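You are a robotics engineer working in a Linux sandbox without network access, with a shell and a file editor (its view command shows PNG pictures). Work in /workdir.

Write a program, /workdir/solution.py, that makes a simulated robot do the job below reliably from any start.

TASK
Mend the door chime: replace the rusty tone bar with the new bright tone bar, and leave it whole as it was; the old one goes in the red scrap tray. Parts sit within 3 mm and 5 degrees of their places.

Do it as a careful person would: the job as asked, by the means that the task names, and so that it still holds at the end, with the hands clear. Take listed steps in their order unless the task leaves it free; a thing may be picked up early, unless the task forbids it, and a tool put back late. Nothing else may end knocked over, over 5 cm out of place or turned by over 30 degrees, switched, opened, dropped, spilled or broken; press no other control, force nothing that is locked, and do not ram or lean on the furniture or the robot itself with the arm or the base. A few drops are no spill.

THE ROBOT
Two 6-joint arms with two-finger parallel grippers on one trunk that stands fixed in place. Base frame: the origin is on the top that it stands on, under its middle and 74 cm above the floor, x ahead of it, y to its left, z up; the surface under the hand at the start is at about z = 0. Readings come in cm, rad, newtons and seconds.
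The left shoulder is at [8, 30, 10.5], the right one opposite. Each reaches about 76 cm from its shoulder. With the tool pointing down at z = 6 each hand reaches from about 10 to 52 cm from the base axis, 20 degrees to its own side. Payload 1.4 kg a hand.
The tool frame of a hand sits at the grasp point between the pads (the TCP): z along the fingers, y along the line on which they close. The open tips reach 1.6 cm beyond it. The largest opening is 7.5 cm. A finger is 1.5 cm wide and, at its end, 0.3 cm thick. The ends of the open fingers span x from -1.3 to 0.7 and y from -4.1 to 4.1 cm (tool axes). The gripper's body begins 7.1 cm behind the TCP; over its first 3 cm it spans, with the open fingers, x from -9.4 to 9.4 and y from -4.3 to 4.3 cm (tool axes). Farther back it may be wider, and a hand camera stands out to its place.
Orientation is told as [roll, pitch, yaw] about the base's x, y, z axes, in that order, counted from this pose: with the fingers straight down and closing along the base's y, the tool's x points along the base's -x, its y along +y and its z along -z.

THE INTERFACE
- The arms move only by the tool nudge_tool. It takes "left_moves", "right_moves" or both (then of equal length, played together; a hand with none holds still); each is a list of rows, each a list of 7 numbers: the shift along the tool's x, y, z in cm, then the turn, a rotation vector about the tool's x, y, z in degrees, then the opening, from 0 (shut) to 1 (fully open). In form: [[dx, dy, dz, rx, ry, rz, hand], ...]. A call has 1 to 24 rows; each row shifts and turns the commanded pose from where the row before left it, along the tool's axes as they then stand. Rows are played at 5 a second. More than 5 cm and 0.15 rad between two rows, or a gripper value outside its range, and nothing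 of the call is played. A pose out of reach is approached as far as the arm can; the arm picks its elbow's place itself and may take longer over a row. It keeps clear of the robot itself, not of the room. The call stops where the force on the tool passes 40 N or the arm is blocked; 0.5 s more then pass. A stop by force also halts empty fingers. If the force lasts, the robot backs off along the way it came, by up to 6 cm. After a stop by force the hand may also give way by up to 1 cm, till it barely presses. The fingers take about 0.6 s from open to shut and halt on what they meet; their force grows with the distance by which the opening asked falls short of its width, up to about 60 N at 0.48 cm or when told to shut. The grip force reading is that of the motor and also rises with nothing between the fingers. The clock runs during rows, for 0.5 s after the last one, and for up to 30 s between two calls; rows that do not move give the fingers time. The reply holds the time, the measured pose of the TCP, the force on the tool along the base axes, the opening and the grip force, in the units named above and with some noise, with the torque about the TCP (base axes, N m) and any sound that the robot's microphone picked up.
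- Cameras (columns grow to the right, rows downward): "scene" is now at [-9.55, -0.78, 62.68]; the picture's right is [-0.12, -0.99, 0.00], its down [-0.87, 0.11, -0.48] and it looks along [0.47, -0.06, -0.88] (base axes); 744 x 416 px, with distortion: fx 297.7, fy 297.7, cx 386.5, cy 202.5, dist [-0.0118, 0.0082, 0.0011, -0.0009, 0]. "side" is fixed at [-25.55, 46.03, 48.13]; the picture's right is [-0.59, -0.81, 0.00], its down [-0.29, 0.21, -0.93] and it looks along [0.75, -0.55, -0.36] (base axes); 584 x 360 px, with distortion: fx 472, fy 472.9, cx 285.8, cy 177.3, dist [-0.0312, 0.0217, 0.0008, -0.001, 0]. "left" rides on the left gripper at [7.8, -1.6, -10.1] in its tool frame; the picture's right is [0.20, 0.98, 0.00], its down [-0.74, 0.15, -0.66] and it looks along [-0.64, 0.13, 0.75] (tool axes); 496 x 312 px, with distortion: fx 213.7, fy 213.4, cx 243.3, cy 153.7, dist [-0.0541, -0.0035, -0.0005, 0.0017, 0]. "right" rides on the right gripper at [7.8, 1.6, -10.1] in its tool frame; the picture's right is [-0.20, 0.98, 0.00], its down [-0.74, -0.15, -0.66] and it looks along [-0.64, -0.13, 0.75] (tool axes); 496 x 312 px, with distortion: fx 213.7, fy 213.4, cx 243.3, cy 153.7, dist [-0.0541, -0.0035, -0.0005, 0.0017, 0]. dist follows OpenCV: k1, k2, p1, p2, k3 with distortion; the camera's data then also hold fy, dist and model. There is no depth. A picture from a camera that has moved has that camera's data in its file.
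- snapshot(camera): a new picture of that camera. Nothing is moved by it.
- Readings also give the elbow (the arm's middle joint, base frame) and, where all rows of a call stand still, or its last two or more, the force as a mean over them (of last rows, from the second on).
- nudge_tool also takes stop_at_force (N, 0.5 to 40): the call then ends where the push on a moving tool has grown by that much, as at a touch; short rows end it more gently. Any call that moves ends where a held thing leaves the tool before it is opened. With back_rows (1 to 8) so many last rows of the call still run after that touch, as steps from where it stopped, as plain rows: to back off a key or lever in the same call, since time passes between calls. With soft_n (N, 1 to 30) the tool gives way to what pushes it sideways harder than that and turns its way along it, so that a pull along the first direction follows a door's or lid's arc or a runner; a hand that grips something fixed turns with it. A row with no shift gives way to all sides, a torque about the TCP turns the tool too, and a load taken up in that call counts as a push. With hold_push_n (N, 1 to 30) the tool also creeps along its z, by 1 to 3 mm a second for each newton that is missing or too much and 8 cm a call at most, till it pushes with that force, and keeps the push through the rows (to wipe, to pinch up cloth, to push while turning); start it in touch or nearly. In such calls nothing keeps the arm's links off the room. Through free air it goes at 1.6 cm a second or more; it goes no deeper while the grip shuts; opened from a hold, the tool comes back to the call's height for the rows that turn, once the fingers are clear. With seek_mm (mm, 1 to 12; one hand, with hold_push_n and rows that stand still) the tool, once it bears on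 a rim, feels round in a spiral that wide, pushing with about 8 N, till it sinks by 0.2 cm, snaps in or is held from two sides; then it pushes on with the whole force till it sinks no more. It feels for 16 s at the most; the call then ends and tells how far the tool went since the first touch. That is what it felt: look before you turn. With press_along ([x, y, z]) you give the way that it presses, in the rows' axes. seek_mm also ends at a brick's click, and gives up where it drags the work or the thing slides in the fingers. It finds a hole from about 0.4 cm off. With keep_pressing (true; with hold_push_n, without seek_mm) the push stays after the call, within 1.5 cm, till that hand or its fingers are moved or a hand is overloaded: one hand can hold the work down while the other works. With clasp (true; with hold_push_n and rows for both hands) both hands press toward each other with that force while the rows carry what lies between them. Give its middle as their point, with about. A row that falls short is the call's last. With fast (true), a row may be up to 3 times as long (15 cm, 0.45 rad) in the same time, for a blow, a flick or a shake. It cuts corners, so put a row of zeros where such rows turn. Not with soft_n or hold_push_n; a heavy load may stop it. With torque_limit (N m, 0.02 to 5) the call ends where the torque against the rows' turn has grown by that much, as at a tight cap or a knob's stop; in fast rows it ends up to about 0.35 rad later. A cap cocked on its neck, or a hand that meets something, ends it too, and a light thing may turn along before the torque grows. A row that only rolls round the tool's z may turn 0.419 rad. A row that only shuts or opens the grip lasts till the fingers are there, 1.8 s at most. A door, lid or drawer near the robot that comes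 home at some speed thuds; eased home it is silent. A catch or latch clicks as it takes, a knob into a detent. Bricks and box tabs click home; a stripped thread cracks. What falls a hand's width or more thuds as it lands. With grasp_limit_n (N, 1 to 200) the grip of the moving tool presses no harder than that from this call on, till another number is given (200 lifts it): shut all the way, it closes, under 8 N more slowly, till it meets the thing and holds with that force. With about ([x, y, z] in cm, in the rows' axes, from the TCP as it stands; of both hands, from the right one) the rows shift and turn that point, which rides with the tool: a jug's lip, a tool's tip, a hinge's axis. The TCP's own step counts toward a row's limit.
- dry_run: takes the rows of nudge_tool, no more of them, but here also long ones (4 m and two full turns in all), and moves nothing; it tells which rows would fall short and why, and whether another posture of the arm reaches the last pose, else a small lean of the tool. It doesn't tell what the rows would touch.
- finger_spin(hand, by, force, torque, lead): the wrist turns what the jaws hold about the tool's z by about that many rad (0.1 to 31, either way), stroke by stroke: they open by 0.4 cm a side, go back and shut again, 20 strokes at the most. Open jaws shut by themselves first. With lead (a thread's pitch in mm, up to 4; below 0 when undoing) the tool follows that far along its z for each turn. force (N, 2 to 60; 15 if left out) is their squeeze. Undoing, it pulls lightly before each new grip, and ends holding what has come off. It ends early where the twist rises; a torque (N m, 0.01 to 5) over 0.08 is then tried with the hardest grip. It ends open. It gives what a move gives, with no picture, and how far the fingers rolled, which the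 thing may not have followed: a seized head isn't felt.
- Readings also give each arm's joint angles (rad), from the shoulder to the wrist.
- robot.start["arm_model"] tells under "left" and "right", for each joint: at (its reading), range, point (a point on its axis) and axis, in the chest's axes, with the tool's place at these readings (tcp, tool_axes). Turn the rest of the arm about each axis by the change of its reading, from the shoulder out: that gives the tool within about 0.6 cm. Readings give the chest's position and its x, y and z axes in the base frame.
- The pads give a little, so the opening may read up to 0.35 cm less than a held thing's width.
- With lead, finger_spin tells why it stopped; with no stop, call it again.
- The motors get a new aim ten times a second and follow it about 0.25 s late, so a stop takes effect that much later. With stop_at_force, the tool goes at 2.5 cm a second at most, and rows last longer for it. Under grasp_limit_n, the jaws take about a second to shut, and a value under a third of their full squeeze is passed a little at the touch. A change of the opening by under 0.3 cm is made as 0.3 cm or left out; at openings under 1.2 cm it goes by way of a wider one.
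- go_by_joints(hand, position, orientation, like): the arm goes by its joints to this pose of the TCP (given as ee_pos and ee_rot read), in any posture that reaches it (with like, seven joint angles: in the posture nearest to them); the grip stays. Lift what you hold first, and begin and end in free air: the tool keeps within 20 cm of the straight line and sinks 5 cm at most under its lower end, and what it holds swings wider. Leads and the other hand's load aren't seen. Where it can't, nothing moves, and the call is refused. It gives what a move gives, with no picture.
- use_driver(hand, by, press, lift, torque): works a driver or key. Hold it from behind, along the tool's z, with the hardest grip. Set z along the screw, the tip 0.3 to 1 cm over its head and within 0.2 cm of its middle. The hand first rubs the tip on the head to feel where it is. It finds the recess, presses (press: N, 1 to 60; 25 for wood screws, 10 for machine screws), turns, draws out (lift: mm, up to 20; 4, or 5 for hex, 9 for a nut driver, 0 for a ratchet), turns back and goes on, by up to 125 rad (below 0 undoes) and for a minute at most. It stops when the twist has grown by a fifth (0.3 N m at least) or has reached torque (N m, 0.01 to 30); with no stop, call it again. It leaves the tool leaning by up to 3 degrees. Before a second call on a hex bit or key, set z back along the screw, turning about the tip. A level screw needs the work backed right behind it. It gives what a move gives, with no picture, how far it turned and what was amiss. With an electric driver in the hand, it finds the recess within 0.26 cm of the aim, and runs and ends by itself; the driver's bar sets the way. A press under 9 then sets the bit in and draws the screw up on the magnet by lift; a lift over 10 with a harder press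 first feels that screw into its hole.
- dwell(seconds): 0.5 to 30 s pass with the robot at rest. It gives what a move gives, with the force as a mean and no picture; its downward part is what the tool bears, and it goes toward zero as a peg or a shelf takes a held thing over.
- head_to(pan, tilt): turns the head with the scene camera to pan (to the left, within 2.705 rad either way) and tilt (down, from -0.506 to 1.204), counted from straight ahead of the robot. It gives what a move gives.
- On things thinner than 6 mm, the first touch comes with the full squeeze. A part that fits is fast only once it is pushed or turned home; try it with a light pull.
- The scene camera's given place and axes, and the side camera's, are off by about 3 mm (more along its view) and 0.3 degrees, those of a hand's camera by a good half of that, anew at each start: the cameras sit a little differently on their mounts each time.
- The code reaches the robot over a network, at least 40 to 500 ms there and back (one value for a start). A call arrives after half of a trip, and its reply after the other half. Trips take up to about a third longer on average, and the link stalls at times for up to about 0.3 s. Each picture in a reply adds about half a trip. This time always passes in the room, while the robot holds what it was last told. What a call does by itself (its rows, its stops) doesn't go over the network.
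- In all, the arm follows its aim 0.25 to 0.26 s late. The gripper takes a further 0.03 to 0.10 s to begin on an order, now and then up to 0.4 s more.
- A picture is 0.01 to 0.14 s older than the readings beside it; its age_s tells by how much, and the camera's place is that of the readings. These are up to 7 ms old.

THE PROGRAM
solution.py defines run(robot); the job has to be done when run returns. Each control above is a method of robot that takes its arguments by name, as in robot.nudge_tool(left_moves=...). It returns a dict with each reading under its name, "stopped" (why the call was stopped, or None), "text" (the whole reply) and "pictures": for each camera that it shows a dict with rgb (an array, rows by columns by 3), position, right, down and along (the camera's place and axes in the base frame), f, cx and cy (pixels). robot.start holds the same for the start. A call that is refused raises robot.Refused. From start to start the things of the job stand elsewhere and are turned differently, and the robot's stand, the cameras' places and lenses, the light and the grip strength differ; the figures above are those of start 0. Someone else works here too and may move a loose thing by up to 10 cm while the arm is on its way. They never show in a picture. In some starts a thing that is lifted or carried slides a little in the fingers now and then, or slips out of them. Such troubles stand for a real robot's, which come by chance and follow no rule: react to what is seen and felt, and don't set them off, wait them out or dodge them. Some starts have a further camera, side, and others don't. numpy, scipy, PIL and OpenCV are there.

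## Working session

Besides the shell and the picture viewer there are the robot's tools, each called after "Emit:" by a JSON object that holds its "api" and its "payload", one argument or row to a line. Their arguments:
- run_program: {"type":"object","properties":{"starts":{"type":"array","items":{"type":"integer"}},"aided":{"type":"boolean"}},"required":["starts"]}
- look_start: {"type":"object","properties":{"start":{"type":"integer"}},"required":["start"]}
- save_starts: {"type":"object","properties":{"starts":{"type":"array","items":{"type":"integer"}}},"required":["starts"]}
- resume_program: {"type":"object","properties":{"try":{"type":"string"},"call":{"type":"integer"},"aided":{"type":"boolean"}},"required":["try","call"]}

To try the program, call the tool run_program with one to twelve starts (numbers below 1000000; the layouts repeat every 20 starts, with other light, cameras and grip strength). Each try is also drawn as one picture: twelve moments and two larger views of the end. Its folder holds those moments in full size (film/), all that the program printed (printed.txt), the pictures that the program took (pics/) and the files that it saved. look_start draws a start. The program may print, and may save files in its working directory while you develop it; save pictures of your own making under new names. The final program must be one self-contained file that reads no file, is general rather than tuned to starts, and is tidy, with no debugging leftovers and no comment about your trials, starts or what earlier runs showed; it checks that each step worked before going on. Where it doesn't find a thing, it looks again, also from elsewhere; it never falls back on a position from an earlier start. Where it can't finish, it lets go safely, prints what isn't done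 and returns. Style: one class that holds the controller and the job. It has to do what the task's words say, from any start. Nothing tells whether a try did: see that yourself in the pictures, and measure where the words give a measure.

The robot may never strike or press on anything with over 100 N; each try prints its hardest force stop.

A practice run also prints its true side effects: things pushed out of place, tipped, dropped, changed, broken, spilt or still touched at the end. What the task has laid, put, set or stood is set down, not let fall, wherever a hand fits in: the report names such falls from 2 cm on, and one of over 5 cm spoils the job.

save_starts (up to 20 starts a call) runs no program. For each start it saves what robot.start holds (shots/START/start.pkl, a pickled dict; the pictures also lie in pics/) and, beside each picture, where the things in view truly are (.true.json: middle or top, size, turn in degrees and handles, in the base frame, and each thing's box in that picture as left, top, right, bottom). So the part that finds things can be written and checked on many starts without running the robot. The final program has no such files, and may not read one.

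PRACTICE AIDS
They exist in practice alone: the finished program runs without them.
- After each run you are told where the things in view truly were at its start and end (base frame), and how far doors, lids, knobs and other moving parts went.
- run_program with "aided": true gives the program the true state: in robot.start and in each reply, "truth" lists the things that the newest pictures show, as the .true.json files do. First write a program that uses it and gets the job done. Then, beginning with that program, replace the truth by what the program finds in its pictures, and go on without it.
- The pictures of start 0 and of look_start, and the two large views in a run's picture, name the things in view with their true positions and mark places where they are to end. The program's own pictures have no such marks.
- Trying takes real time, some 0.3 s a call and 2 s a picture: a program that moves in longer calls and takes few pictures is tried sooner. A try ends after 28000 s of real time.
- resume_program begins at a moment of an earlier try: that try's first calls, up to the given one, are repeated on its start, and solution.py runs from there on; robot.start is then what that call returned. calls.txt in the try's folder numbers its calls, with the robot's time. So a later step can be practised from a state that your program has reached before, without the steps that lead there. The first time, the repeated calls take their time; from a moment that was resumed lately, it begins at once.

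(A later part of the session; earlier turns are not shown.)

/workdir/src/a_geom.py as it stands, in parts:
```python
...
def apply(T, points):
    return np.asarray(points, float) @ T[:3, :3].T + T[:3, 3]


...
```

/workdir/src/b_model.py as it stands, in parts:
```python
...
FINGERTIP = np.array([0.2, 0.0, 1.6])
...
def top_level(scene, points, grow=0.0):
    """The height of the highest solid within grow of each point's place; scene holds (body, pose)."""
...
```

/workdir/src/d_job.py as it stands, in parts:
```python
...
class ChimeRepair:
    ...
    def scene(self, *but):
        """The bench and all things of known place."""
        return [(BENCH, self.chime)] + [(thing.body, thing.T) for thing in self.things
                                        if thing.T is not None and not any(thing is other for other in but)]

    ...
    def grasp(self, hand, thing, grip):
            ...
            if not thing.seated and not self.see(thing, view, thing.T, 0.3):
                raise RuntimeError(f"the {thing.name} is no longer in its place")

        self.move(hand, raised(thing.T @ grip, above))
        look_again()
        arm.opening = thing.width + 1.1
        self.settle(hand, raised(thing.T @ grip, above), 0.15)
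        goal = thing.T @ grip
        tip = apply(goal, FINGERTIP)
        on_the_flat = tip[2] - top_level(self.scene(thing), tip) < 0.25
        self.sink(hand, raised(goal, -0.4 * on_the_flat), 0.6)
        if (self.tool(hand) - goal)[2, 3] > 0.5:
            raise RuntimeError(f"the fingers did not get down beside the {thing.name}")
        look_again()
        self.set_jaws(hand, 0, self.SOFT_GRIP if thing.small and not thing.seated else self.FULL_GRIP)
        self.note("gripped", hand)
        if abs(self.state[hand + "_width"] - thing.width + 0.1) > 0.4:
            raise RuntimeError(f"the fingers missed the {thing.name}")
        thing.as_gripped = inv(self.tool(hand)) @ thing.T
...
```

```bash
cd /workdir && cat src/c_vision.py && cat dev/hook.py dev/build.sh
```

```text
# -------------------------------------------------------------------------------------------------- vision

def make_view(picture):
    """A picture with its lens data; `camera` is the camera's pose, `free` masks out the robot's own hand."""
    axes = np.array([picture["right"], picture["down"], picture["along"]], float).T
    return Record(rgb=np.asarray(picture["rgb"], np.float32), free=np.ones(picture["rgb"].shape[:2], bool),
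                  camera=pose(picture["position"], Rotation.from_matrix(axes).as_matrix()), gain=np.ones(3),
                  focal=np.array([picture["f"], picture.get("fy", picture["f"])]),
                  centre=np.array([picture["cx"], picture["cy"]]),
                  dist=np.array(picture.get("dist", np.zeros(5)), float))


def project(view, points):
    """Pixels of points given in the camera's frame."""
    z = np.maximum(points[..., 2], 0.5)
    x, y = np.clip(points[..., 0] / z, -1.7, 1.7), np.clip(points[..., 1] / z, -1.2, 1.2)
    k1, k2, p1, p2, k3 = view.dist
    r = x * x + y * y
    radial = 1 + r * (k1 + r * (k2 + r * k3))
    bent = [x * radial + 2 * p1 * x * y + p2 * (r + 2 * x * x), y * radial + p1 * (r + 2 * y * y) + 2 * p2 * x * y]
    return np.stack(bent, -1) * view.focal + view.centre


def rays(view, pixels):
    """Lines of sight, in the camera's frame and scaled to depth 1."""
    K = np.array([[view.focal[0], 0, view.centre[0]], [0, view.focal[1], view.centre[1]], [0, 0, 1]])
    flat = cv2.undistortPoints(np.asarray(pixels, float).reshape(-1, 1, 2), K, view.dist)[:, 0]
    return np.c_[flat, np.ones(len(flat))]


def sample(image, pixels):
    """Values of an image at a two-dimensional array of pixels."""
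    pixels = pixels.astype(np.float32)
    return cv2.remap(image, pixels[..., 0], pixels[..., 1], cv2.INTER_LINEAR, borderMode=cv2.BORDER_REPLICATE)


def in_sight(view, pixels, border=3):
    height, width = view.free.shape
    u, v = np.rint(pixels[..., 0]).astype(int), np.rint(pixels[..., 1]).astype(int)
    inside = (u >= border) & (u < width - border) & (v >= border) & (v < height - border)
    return inside & view.free[np.clip(v, 0, height - 1), np.clip(u, 0, width - 1)]


def mask_hand(view, mount, width):
    """Marks the pixels that the camera's own gripper covers."""
    covered = np.zeros(view.free.shape, np.uint8)
    for hull in [PALM_HULL, *fingers(width)]:
        pixels = np.rint(project(view, apply(inv(mount), hull))).astype(np.int32)
        cv2.fillConvexPoly(covered, cv2.convexHull(pixels), 1)
    view.free = cv2.dilate(covered, np.ones((5, 5), np.uint8)) == 0


def cast(scene, sights):
    """Depth and colour of what each line of sight meets; scene holds (body, pose in the camera's frame)."""
    depth, colour = np.full(len(sights), np.inf), np.full((len(sights), 3), np.nan)
    for body, T in scene:
        eye, ray = inv(T)[:3, 3], sights @ T[:3, :3] + 1e-12
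        for solid in body:
            a, b = (solid.low - eye) / ray, (solid.high - eye) / ray
            enter, leave = np.minimum(a, b), np.maximum(a, b)
            if solid.radius:
                off = (eye - (solid.low + solid.high) / 2)[:2]
                square, half = (ray[:, :2] ** 2).sum(1), ray[:, :2] @ off
                gap = half ** 2 - square * (off @ off - solid.radius ** 2)
                root = np.sqrt(np.maximum(gap, 0))
                enter[:, :2] = np.where(gap > 0, (-half - root) / square, np.inf)[:, None]
                leave[:, :2] = ((root - half) / square)[:, None]
            t = enter.max(1)
            hit = (t > 0) & (t < leave.min(1)) & (t < depth)
            depth[hit] = t[hit]
            colour[hit] = solid.colour * np.where(enter[hit, 2] < t[hit], 0.8, 1.0)[:, None]
    return depth, colour


def segment(a, b, gap, weight):
    """Rows of (point, direction, weight) along a straight edge."""
    a, b = np.array(a, float), np.array(b, float)
    length = norm(b - a)
    count = int(np.clip(round(length / gap), 3, 40))
    share = (np.arange(count)[:, None] + 0.5) / count
    return np.c_[a + share * (b - a), np.tile(np.r_[(b - a) / length, weight], (count, 1))]


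def outline(solid, eye, gap):
    """Rows of (point, direction, weight, shiny) along a solid's outline as seen from eye."""
    (x0, y0, z0), (x1, y1, z1) = solid.low, solid.high
    painted = z1 - z0 < 0.05
    rows = []
    if solid.radius:
        middle = (solid.low + solid.high)[:2] / 2
        to_eye = eye[:2] - middle
        for angle in np.linspace(0, 2 * np.pi, 28, endpoint=False):
            out = np.array([np.cos(angle), np.sin(angle)])
            near = to_eye @ out > solid.radius
            upper = painted or near == (eye[2] < z0)
            weight = solid.top * (to_eye @ out > -0.5) if painted else solid.top if upper else solid.foot
            rows.append([[*(middle + solid.radius * out), z1 if upper else z0, -out[1], out[0], 0, weight]])
        if not painted and norm(to_eye) > 1.2 * solid.radius:
            for side in (-1, 1):
                angle = np.arctan2(to_eye[1], to_eye[0]) + side * np.arccos(solid.radius / norm(to_eye))
                x, y = middle + solid.radius * np.array([np.cos(angle), np.sin(angle)])
                rows.append(segment((x, y, z0), (x, y, z1), gap / 3, solid.top))
    else:
        ring = [(x0, y0), (x1, y0), (x1, y1), (x0, y1), (x0, y0)]
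        for i, near in enumerate([eye[1] < y0, eye[0] > x1, eye[1] > y1, eye[0] < x0]):
            z, weight = (z0, solid.foot) if near and not painted and not solid.shiny else (z1, solid.top)
            rows.append(segment((*ring[i], z), (*ring[i + 1], z), gap, weight))
    rows = np.vstack(rows)
    return np.c_[rows, np.full(len(rows), solid.shiny)]


def edge_pixels(view, T, points, directions):
    """Pixels of edge points, and the unit vectors along and across the edge there."""
    pixels = project(view, apply(T, points))
    along = project(view, apply(T, points + 0.01 * directions)) - pixels
    along /= norm(along, axis=1)[:, None] + 1e-12
    return pixels, along, along[:, ::-1] * [1, -1]


def visible_edges(view, body, T, others, gap_px=7):
    """The edge points of a body that should show, each with the way the colour should change across it."""
    gap = gap_px * max(norm(T[:3, 3]), 12) / view.focal[0]
    rows = np.vstack([outline(solid, inv(T)[:3, 3], gap) for solid in body if solid.top])
    pixels, _, across = edge_pixels(view, T, rows[:, :3], rows[:, 3:6])
    depth = apply(T, rows[:, :3])[:, 2]
    keep = in_sight(view, pixels) & (depth > 2) & (rows[:, 6] > 0)
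    rows, pixels, across, depth = rows[keep], pixels[keep], across[keep], depth[keep]
    change = np.zeros((len(rows), 3))
    if len(rows):
        sights = rays(view, np.vstack([pixels, pixels + 0.6 * across, pixels - 0.6 * across]))
        met, colour = cast([(body, T), *others], sights)
        _, one_side, other_side = np.split(colour, 3)
        change = np.where(rows[:, 7:], 50, one_side - other_side) * (met[:len(rows)] > depth - 0.15)[:, None]
    keep = norm(change, axis=1) > 35
    return Record(points=rows[keep, :3], directions=rows[keep, 3:6], weights=rows[keep, 6], shiny=rows[keep, 7] > 0,
                  change=change[keep] / norm(change[keep], axis=1)[:, None])


def contrast(edges, change):
    """How strongly colour changes, given for each edge point along the last axis but one, speak for that edge."""
    return np.where(edges.shiny, 0.8 * norm(change, axis=-1), (change * edges.change).sum(-1))


def edge_offsets(view, edges, T, reach):
    """For each edge point: how many pixels across it the picture's edge lies, and how clear that is (0 to 1)."""
    pixels, along, across = edge_pixels(view, T, edges.points, edges.directions)
    steps = np.arange(-reach - 2.5, reach + 2.6, 0.5)
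    lines = pixels[:, None] + steps[None, :, None] * across[:, None]
    colours = sum(sample(view.rgb, lines + shift * along[:, None]) for shift in (-1.2, 0, 1.2)) / 3
    taps = np.arange(-4, 5) * 0.5
    kernel = taps * np.exp(-taps ** 2)
    change = cv2.filter2D(colours, -1, (kernel / (kernel @ taps))[None].astype(np.float32))[:, 4:-4]
    slope = contrast(edges, change.transpose(1, 0, 2)).T
    steps, middle = steps[5:-5], slope[:, 1:-1]
    peak = (middle > slope[:, :-2]) & (middle >= slope[:, 2:])
    merit = peak * np.sqrt(np.maximum(middle, 0)) * np.exp(-0.5 * (steps / (1.2 * reach)) ** 2)
    best, row = merit.argmax(1), np.arange(len(merit))
    a, b, c = slope[row, best], slope[row, best + 1], slope[row, best + 2]
    found = (merit.max(1) > 0) & (b > 3.5)
    offsets = found * (steps[best] + 0.25 * (a - c) / np.minimum(a - 2 * b + c, -1e-6))
    found &= in_sight(view, pixels + offsets[:, None] * across)
    return pixels, across, offsets, found * np.clip(b / 15, 0, 1)


def refine(view, edges_at, T0, pivot, cov, x=None, reaches=(6, 4, 2.5, 1.5, 1.5)):
    """Fits the pose T0 (camera's frame) to the picture's edges by a twist x about pivot, with prior covariance cov."""
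    x = np.zeros(6) if x is None else x.copy()
    rest, prior = inv(pivot) @ T0, inv(cov)
    for turn, reach in enumerate(reaches):
        T = pivot @ twist(x) @ rest
        if turn in (0, 2):
            edges = edges_at(T)
        if len(edges.points) < 6:
            return Record(T=T0, x=np.zeros(6), cov=cov, score=0.0, support=0.0)
        pixels, across, offsets, clear = edge_offsets(view, edges, T, reach)
        moved = [project(view, apply(pivot @ twist(x + 1e-4 * unit) @ rest, edges.points)) for unit in np.eye(6)]
        J = ((np.array(moved) - pixels) * across).sum(2).T / 1e-4
        step = np.zeros(6)
        for scale in np.array([0.7, 0.45, 0.3, 0.3]) * reach:
            weights = clear * edges.weights / (1 + ((offsets - J @ step) / scale) ** 2) ** 2 / 0.6 ** 2
            information = J.T @ (J * weights[:, None]) + prior
            step = np.linalg.solve(information, J.T @ (weights * offsets) - prior @ x)
        x += step
    matched = (clear > 0) & (abs(offsets - J @ step) < 1)
    support = edges.weights @ matched
    return Record(T=pivot @ twist(x) @ rest, x=x, cov=inv(information), score=support / edges.weights.sum(),
                  support=support, edges=edges, matched=matched)


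def fit(view, body, T0, pivot, cov, others=(), count=1200):
    """Like refine, for a body that may lie well off T0: a random search within cov gives the starting points."""
    def edges_at(T, gap_px=7):
        return visible_edges(view, body, T, others, gap_px)

    starts = [np.zeros(6)]
    edges = edges_at(T0, 12)
    if len(edges.points) >= 6:
        root, random = np.linalg.cholesky(cov), np.random.default_rng(0)
        points = apply(inv(pivot) @ T0, edges.points)
        across = edge_pixels(view, T0, edges.points, edges.directions)[2]
        draws = random.normal(size=(count, 6))
        for blur, scatter, survivors in ((4, 0.3, 60), (2.5, 0.12, 30), (1.5, 0, 0)):
            image, x = cv2.GaussianBlur(view.rgb, (0, 0), 0.8 * blur), draws @ root.T
            turns = Rotation.from_rotvec(x[:, 3:]).as_matrix()
            pixels = project(view, apply(pivot, points @ turns.transpose(0, 2, 1) + x[:, None, :3]))
            change = sample(image, pixels + blur * across) - sample(image, pixels - blur * across)
            merit = (np.tanh(contrast(edges, change) / 40) * in_sight(view, pixels)) @ edges.weights
            draws = draws[np.argsort(0.004 * (draws ** 2).sum(1) - merit / edges.weights.sum())]
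            if survivors:
                draws = np.repeat(draws[:survivors], count // survivors, 0) + scatter * random.normal(size=(count, 6))
        starts += list(draws[:30:10] @ root.T)
    fits = [refine(view, edges_at, T0, pivot, cov, x) for x in starts]
    return max(fits, key=lambda one: one.score * min(1, one.support / 15) - 0.004 * one.x @ inv(cov) @ one.x)


def finger_edges(width):
    """The outline of both fingers, for finding how a hand camera sits on its mount."""
    rows = np.vstack([segment(*((ends + [0, width / 2, 0]) * [1, side, 1])[::side], 0.25, 1.0)
                      for side in (-1, 1) for ends in FINGER_EDGES])
    return Record(points=rows[:, :3], directions=rows[:, 3:6], weights=4 * rows[:, 6], shiny=False,
                  change=np.full((len(rows), 3), 3 ** -0.5))


def colour_gain(view, scene):
    """How much brighter each colour channel is than in the models."""
    height, width = view.free.shape
    pixels = np.stack(np.meshgrid(np.arange(6, width, 12), np.arange(6, height, 12)), -1)[view.free[6::12, 6::12]]
    depth, expected = cast(scene, rays(view, pixels))
    known = np.isfinite(depth) & (expected[:, 0] >= expected[:, 2] - 10)
    if known.sum() < 20:
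        return np.ones(3)
    return np.median((view.rgb[pixels[known, 1], pixels[known, 0]] + 5) / (expected[known] + 5), axis=0)


def likeness(colours, model):
    """From 0 to 1, how well colours fit a model's colour, which may lie in shadow."""
    off = np.log(colours + 12) - np.log(np.asarray(model) + 12.0)
    shade = off.mean(-1)
    tint = ((off - shade[..., None]) ** 2).sum(-1)
    return np.nan_to_num(np.exp(-tint / (2 * 0.2 ** 2) - (shade + 0.1) ** 2 / (2 * 0.4 ** 2)))


def sweep(view, plan, scene, middle, radius, count=4):
    """Likely poses, best first, of a thing with that solid's colour and outline resting on the scene near middle."""
    half = (plan.high - plan.low)[:2] / 2
    cell, rim = np.clip(half[0] / 5, 0.2, 0.5), max(0.7, 0.25 * half[0])
    reach = int((norm(half) + 1.4 * rim) / cell) + 1
    axis = np.arange(-int(radius / cell) - reach, int(radius / cell) + reach + 1) * cell
    places = np.stack(np.meshgrid(middle[0] + axis, middle[1] + axis, indexing="ij"), -1)
    level = top_level(scene, places)
    points = apply(inv(view.camera), np.dstack([places, level + plan.high[2] * (0.6 if plan.radius else 1)]))
    pixels = project(view, points)
    colours = sample(cv2.GaussianBlur(view.rgb, (0, 0), 0.7), pixels) / view.gain
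    behind = cast([(body, inv(view.camera) @ T) for body, T in scene], points.reshape(-1, 3))[1]
    alike = likeness(colours, plan.colour)
    alike /= alike + likeness(colours, behind.reshape(colours.shape)) + 0.15
    alike = np.where(in_sight(view, pixels) & (points[..., 2] > 2), alike, 0.25).astype(np.float32)
    u, v = np.meshgrid(*[np.arange(-reach, reach + 1) * cell] * 2, indexing="ij")
    yaws, scores = np.radians([0] if plan.radius else np.arange(-90, 90, 5)), []
    for yaw in yaws:
        a, b = abs(u * np.cos(yaw) + v * np.sin(yaw)), abs(v * np.cos(yaw) - u * np.sin(yaw))
        beyond = np.hypot(a, b) - plan.radius if plan.radius else np.maximum(a - half[0], b - half[1])
        inner, ring = beyond < 0, (beyond > 0.4 * rim) & (beyond < 1.4 * rim)
        scores.append(cv2.filter2D(alike, -1, (inner / inner.sum() - ring / ring.sum()).astype(np.float32)))
    score, best_yaw = np.max(scores, 0), np.argmax(scores, 0)
    score[norm(places - middle[:2], axis=-1) > radius] = -1
    found = []
    while len(found) < count and score.max() > 0.15:
        at = np.unravel_index(score.argmax(), score.shape)
        found.append(flat_pose((*places[at], level[at]), yaws[best_yaw[at]]))
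        score[norm(places - places[at], axis=-1) < max(1.5 * half[0], 0.5 * half[1])] = -1
    return found


# ---------------------------------------------------------------------------------------------- arm model

def forward(model, chest, joints):
    """The tool's pose at these joint readings, its Jacobian in the tool's axes, and each joint's share of sag."""
    T, points, axes = chest, [], []
    for at, point, axis, angle in zip(model["at"], model["point"], model["axis"], joints):
        points.append(apply(T, point))
        axes.append(T[:3, :3] @ axis)
        turn = Rotation.from_rotvec(np.array(axis) * (angle - at)).as_matrix()
        T = T @ pose(point - turn @ point, turn)
    T = T @ pose(model["tcp"], Rotation.from_matrix(np.array(model["tool_axes"]).T).as_matrix())
    swing = np.cross(axes, T[:3, 3] - np.array(points))
    return T, np.c_[swing @ T[:3, :3], axes @ T[:3, :3]].T, -swing[:, 2] / 30


def inverse(model, chest, goal, joints):
    """Joint readings that bring the tool to goal, and by how far (cm, with turns counted in) they miss it."""
    joints, limits = np.array(joints, float), np.array(model["range"], float)
    weights = np.array([1, 1, 1, 20, 20, 20.0])
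    for _ in range(40):
        T, J, _ = forward(model, chest, joints)
        miss, J = untwist(inv(T) @ goal) * weights, J * weights[:, None]
        if norm(miss) < 0.01:
            break
        step = np.linalg.solve(J.T @ J + np.eye(len(joints)), J.T @ miss)
        joints = np.clip(joints + step / max(1, abs(step).max() / 0.4), limits[:, 0], limits[:, 1])
    return joints, norm(miss)


def error_map(model, chest, joints):
    """How joint offsets, sag, a shift of the base, one of the tool and loose play move the tool off its reading."""
    T, J, sag = forward(model, chest, joints)
    return np.c_[J, J * sag, np.r_[T[:3, :3].T, np.zeros((3, 3))], np.eye(6), np.eye(6)]


PLAY = spread((0.06, 0.06, 0.05), (0.12, 0.12, 0.12))
ERROR_PRIOR = np.diag(np.r_[[0.03] * 7, [0.015] * 7, [0.7] * 3, [0.25] * 3, [0.004] * 3, np.sqrt(np.diag(PLAY))] ** 2)



# ---- development hook
import pickle as _pickle, time as _time, traceback as _tb
class Tap:
    def __init__(s,robot):
        s._r=robot; s.start=robot.start; s.Refused=robot.Refused; s.calls=[]; s.lines=[]; s.n=0
    def __getattr__(s,name):
        def call(**kw):
            s.n+=1
            try: r=getattr(s._r,name)(**kw)
            except s.Refused as e:
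                s.calls.append((name,kw,str(e))); s.lines.append('%3d REFUSED %s'%(s.n,e)); raise
            s.calls.append((name,kw,r))
            if r.get('stopped'): s.lines.append('%3d   STOP %s'%(s.n,r['stopped'][:130]))
            if r.get('heard'): s.lines.append('%3d   HEARD %s'%(s.n,r['heard']))
            return r
        return call
def _f(a,n=2): return '['+' '.join('%.*f'%(n,x) for x in a)+']'
class Dev(ChimeRepair):
    keep=None
    def rel(s,T):
        x=untwist(inv(s.chime)@T); return _f(x[:3])+_f(np.degrees(x[3:]),1)
    def note(s,kind,*a):
        st=s.state
        if kind=='look':
            h,v,f=a; txt='%s sc %.2f sup %.0f x %s%s g %s'%(h,f.score,f.support,_f(f.x[:3]),_f(np.degrees(f.x[3:]),1),_f(v.gain,1))
            if s.keep is not None: s.keep[s.robot.n]=(v,[f])
        elif kind in('see','held'):
            t,v,f=a; txt='%s sc %.2f sup %.0f at %s x %s%s'%(t.name,f.score,f.support,s.rel(v.camera@f.T),_f(f.x[:3]),_f(np.degrees(f.x[3:]),1))
            if s.keep is not None: s.keep.setdefault(s.robot.n,(v,[]))[1].append(f)
        elif a and isinstance(a[0],str) and a[0] in s.arms:
            h=a[0]; arm=s.arms[h]; T=s.tool(h)
            txt='%s tip %s lead %s F %s w %.2f'%(h[0],_f(apply(inv(s.chime)@T,FINGERTIP)),_f(arm.aim[:3,3]-s.reading(h)[:3,3]),_f(st[h+'_contact_force'],1),st[h+'_width'])
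            if arm.held: txt+=' thing '+s.rel(T@arm.held.in_hand)
            if len(a)>1 and isinstance(a[1],np.ndarray): txt+=' off '+_f(T[:3,3]-a[1])
            else: txt+=' '+' '.join(map(str,a[1:]))
        else: txt=' '.join(map(str,a))
        s.robot.lines.append('%3d %5.1f %s %s'%(s.robot.n,st['t'],kind,txt))
def run(robot):
    tap=Tap(robot)
    try: Dev(tap).run()
    except Exception: tap.lines.append(_tb.format_exc()); print('CRASH',_tb.format_exc()[-300:])
    finally:
        open('log.txt','w').write('\n'.join(tap.lines)+'\n')
        def slim(r):
            if isinstance(r,dict) and r.get('pictures'):
                r=dict(r); r['pictures']={c:{**p,'rgb':cv2.imencode('.png',p['rgb'])[1]} for c,p in r['pictures'].items()}
            return r
        _pickle.dump((slim(robot.start),[(n,k,slim(r)) for n,k,r in tap.calls]),open('calls.pkl','wb'))
cd /workdir; cat src/a_geom.py src/b_model.py src/c_vision.py src/d_job.py dev/hook.py > solution.py; python3 -c "import ast;ast.parse(open('/workdir/solution.py').read())"
```

```bash
cd /workdir && python3 - <<'E'
p='src/d_job.py'; s=open(p).read()
s=s.replace("""        tip = apply(goal, FINGERTIP)
        on_the_flat = tip[2] - top_level(self.scene(thing), tip) < 0.25
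""","""        tips = apply(goal, FINGERTIP + np.outer((-0.5, 0.5), (0, arm.opening, 0)))
        on_the_flat = (tips[:, 2] - top_level(self.scene(thing), tips)).max() < 0.25
""")
open(p,'w').write(s)
E
sh dev/build.sh
```

```text
(no output)
```

Emit:
{"api": "run_program", "payload": {
  "starts": [20,26,28,32]
}}

```text
start 20: the program ran to its end; ended at 420 s after 284 calls; force stops 0; side effects: none; picture: runs/010_start20/film.png
truly, at the start (base frame, cm): bright tone bar middle [36.9, -38.5, 2.2], turned -90.0 degrees; chime cover middle [39.4, -13.0, 4.8], turned -90.0 degrees; red scrap tray top [37.4, 13.0, 1.5], turned -90.0 degrees; chime test plate middle [39.4, -13.0, 3.1], turned -90.0 degrees; red scrap tray middle [37.4, 13.0, 2.7], turned -90.0 degrees; chime repair board middle [43.4, -13.0, 1.0], turned -90.0 degrees; door chime leaflet middle [67.9, -13.4, 13.3], turned -88.0 degrees; orange crew t-shirt middle [49.1, -61.1, 4.6], its own corners (two of the hem, then the upper outer ends) [[53.4, -51.3, 0.2], [51.5, -54.5, 0.2], [45.1, -51.5, 3.1], [46.5, -51.6, 0.4]], the middle of its top edge [47.0, -67.0, 7.9], 12% lying open
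truly, at the end (base frame, cm): brass tone bar middle [35.8, 14.9, 3.2], turned -101.0 degrees; bright tone bar middle [36.9, -38.5, 2.2], turned -90.0 degrees; rubber keeper middle [36.6, 18.4, 4.7], turned -98.0 degrees; rubber keeper middle [35.3, 10.4, 3.3], turned -100.0 degrees; rubber keeper middle [39.5, -4.9, 3.4], turned -91.0 degrees; rubber keeper middle [39.4, -7.8, 3.4], turned -90.0 degrees; chime cover middle [21.4, -6.6, 2.8], turned -90.0 degrees; rusty tone bar middle [37.5, 13.0, 1.8], turned -91.0 degrees; red scrap tray top [37.4, 13.0, 1.5], turned -90.0 degrees; red scrap tray middle [37.4, 13.0, 2.7], turned -90.0 degrees; chime test plate middle [39.4, -13.0, 3.1], turned -90.0 degrees; chime repair board middle [43.4, -13.0, 1.0], turned -90.0 degrees; door chime leaflet middle [67.9, -13.4, 13.3], turned -88.0 degrees; orange crew t-shirt middle [49.2, -61.2, 4.6], its own corners (two of the hem, then the upper outer ends) [[53.4, -51.3, 0.2], [51.5, -54.5, 0.2], [45.2, -51.5, 3.1], [46.6, -51.6, 0.4]], the middle of its top edge [47.0, -67.0, 7.8], 12% lying open
The rusty bar is not where it was set down.
The rusty bar is nowhere to be seen.
The rusty bar is not where it was set down.
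The rusty bar is nowhere to be seen.
The rusty bar is nowhere to be seen.
Not done: put the rusty bar in the tray, put the bright bar on, put a keeper on, put a keeper on, put the cover on.

start 26: the program ran to its end; ended at 302 s after 243 calls; force stops 1, the hardest at 45 N; side effects: dc frame was pushed out of place; picture: runs/010_start26/film.png
truly, at the start (base frame, cm): bright tone bar middle [31.9, -38.5, 2.2], turned -90.0 degrees; chime cover middle [34.4, -13.0, 4.8], turned -90.0 degrees; red scrap tray top [32.4, 13.0, 1.5], turned -90.0 degrees; chime test plate middle [34.4, -13.0, 3.1], turned -90.0 degrees; chime repair board middle [38.4, -13.0, 1.0], turned -90.0 degrees; red scrap tray middle [32.4, 13.0, 2.7], turned -90.0 degrees; door chime leaflet middle [63.0, -12.0, 13.3], turned -92.0 degrees; orange crew t-shirt middle [44.1, -61.1, 4.6], its own corners (two of the hem, then the upper outer ends) [[48.4, -51.3, 0.2], [46.5, -54.5, 0.2], [40.1, -51.5, 3.1], [41.5, -51.6, 0.4]], the middle of its top edge [42.0, -67.0, 7.9], 12% lying open
truly, at the end (base frame, cm): brass tone bar middle [32.5, -2.7, 3.7], turned -88.0 degrees; bright tone bar middle [32.1, -38.8, 2.2], turned -90.0 degrees; rubber keeper middle [32.4, 1.4, 4.6], turned -88.0 degrees; rubber keeper middle [32.7, -6.6, 4.8], turned -114.0 degrees; rubber keeper middle [28.6, 5.5, 3.2], turned -89.0 degrees; rubber keeper middle [28.5, 2.6, 3.2], turned -88.0 degrees; chime cover middle [13.6, -4.6, 2.8], turned -88.0 degrees; rusty tone bar middle [29.1, 27.2, 1.3], turned -88.0 degrees; red scrap tray top [29.0, 27.5, 1.1], turned -87.0 degrees; red scrap tray middle [29.0, 27.6, 2.2], turned -87.0 degrees; chime repair board middle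 [38.6, -13.4, 1.0], turned -90.0 degrees; door chime leaflet middle [63.0, -12.0, 13.3], turned -92.0 degrees; chime test plate middle [28.6, -2.7, 3.0], turned -88.0 degrees; orange crew t-shirt middle [44.1, -61.1, 4.6], its own corners (two of the hem, then the upper outer ends) [[48.4, -51.3, 0.2], [46.5, -54.5, 0.2], [40.1, -51.5, 3.1], [41.5, -51.6, 0.4]], the middle of its top edge [42.0, -67.0, 7.9], 12% lying open
The rusty bar slipped out of the fingers.
The rusty bar is not where it was set down.
The right hand was stopped.
The rusty bar is no longer in its place.
The rusty bar is no longer in its place.
Not done: put the rusty bar in the tray, put the bright bar on, put a keeper on, put a keeper on, put the cover on.

start 28: the program ran to its end; ended at 473 s after 314 calls; force stops 0; side effects: none; picture: runs/010_start28/film.png
truly, at the start (base frame, cm): bright tone bar middle [36.9, -28.5, 2.2], turned -90.0 degrees; chime cover middle [39.4, -3.0, 4.8], turned -90.0 degrees; red scrap tray top [37.4, 23.0, 1.5], turned -90.0 degrees; red scrap tray middle [37.4, 23.0, 2.7], turned -90.0 degrees; orange crew t-shirt middle [49.1, -51.1, 4.6], its own corners (two of the hem, then the upper outer ends) [[53.4, -41.3, 0.2], [51.5, -44.5, 0.2], [45.1, -41.5, 3.1], [46.5, -41.6, 0.4]], the middle of its top edge [47.0, -57.0, 7.9], 12% lying open; chime test plate middle [39.4, -3.0, 3.1], turned -90.0 degrees; chime repair board middle [43.4, -3.0, 1.0], turned -90.0 degrees; door chime leaflet middle [67.7, -1.0, 13.3], turned -89.0 degrees
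truly, at the end (base frame, cm): brass tone bar middle [43.4, -3.0, 3.8], turned -90.0 degrees; bright tone bar middle [36.9, -28.5, 2.2], turned -90.0 degrees; rubber keeper middle [43.4, 1.0, 4.7], turned -90.0 degrees; rubber keeper middle [43.4, -7.0, 4.7], turned -90.0 degrees; rubber keeper middle [39.6, 5.2, 3.4], turned -90.0 degrees; rubber keeper middle [39.5, 2.3, 3.4], turned -90.0 degrees; chime cover middle [21.3, -5.9, 2.8], turned -90.0 degrees; rusty tone bar middle [37.6, 22.7, 1.8], turned -90.0 degrees; red scrap tray top [37.4, 23.0, 1.5], turned -90.0 degrees; red scrap tray middle [37.4, 23.0, 2.7], turned -90.0 degrees; orange crew t-shirt middle [49.1, -51.1, 4.6], its own corners (two of the hem, then the upper outer ends) [[53.4, -41.3, 0.2], [51.5, -44.5, 0.2], [45.1, -41.5, 3.1], [46.5, -41.6, 0.4]], the middle of its top edge [47.0, -57.0, 7.9], 12% lying open; chime test plate middle [39.4, -3.0, 3.1], turned -90.0 degrees; chime repair board middle [43.4, -3.0, 1.0], turned -90.0 degrees; door chime leaflet middle [67.7, -1.0, 13.3], turned -89.0 degrees
The rusty bar is not where it was set down.
The rusty bar is nowhere to be seen.
The rusty bar is nowhere to be seen.
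The rusty bar is nowhere to be seen.
The rusty bar is nowhere to be seen.
Not done: put the rusty bar in the tray, put the bright bar on, put a keeper on, put a keeper on, put the cover on.

start 32: the program ran to its end; ended at 237 s after 195 calls; force stops 0; side effects: none; picture: runs/010_start32/film.png
truly, at the start (base frame, cm): bright tone bar middle [36.9, -33.5, 2.2], turned -90.0 degrees; chime cover middle [39.4, -8.0, 4.8], turned -90.0 degrees; red scrap tray top [37.4, 18.0, 1.5], turned -90.0 degrees; red scrap tray middle [37.4, 18.0, 2.7], turned -90.0 degrees; chime test plate middle [39.4, -8.0, 3.1], turned -90.0 degrees; chime repair board middle [43.4, -8.0, 1.0], turned -90.0 degrees; orange crew t-shirt middle [49.1, -56.1, 4.6], its own corners (two of the hem, then the upper outer ends) [[53.4, -46.3, 0.2], [51.5, -49.5, 0.2], [45.1, -46.5, 3.1], [46.5, -46.6, 0.4]], the middle of its top edge [47.0, -62.0, 7.9], 12% lying open; door chime leaflet middle [67.3, -8.0, 13.3], turned -90.0 degrees
truly, at the end (base frame, cm): brass tone bar middle [43.4, -8.0, 3.8], turned -90.0 degrees; bright tone bar middle [36.9, -33.5, 2.2], turned -90.0 degrees; rubber keeper middle [43.3, -4.0, 4.7], turned -90.0 degrees; rubber keeper middle [43.4, -12.0, 4.7], turned -90.0 degrees; rubber keeper middle [39.5, 0.1, 3.4], turned -91.0 degrees; rubber keeper middle [39.3, -2.9, 3.4], turned -90.0 degrees; chime cover middle [21.5, -6.0, 2.8], turned -90.0 degrees; rusty tone bar middle [37.5, 18.5, 1.8], turned -90.0 degrees; red scrap tray top [37.4, 18.0, 1.5], turned -90.0 degrees; red scrap tray middle [37.4, 18.0, 2.7], turned -90.0 degrees; chime test plate middle [39.3, -8.0, 3.1], turned -90.0 degrees; chime repair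 board middle [43.4, -8.0, 1.0], turned -90.0 degrees; orange crew t-shirt middle [49.1, -56.1, 4.6], its own corners (two of the hem, then the upper outer ends) [[53.4, -46.3, 0.2], [51.5, -49.5, 0.2], [45.1, -46.5, 3.1], [46.5, -46.6, 0.4]], the middle of its top edge [47.0, -62.0, 7.9], 12% lying open; door chime leaflet middle [67.3, -8.0, 13.3], turned -90.0 degrees
The rusty bar is not where it was set down.
No hand can take the rusty bar to its place.
The fingers did not get down beside the rusty bar.
The rusty bar is no longer in its place.
The fingers did not get down beside the rusty bar.
Not done: put the rusty bar in the tray, put the bright bar on, put a keeper on, put a keeper on, put the cover on.
```

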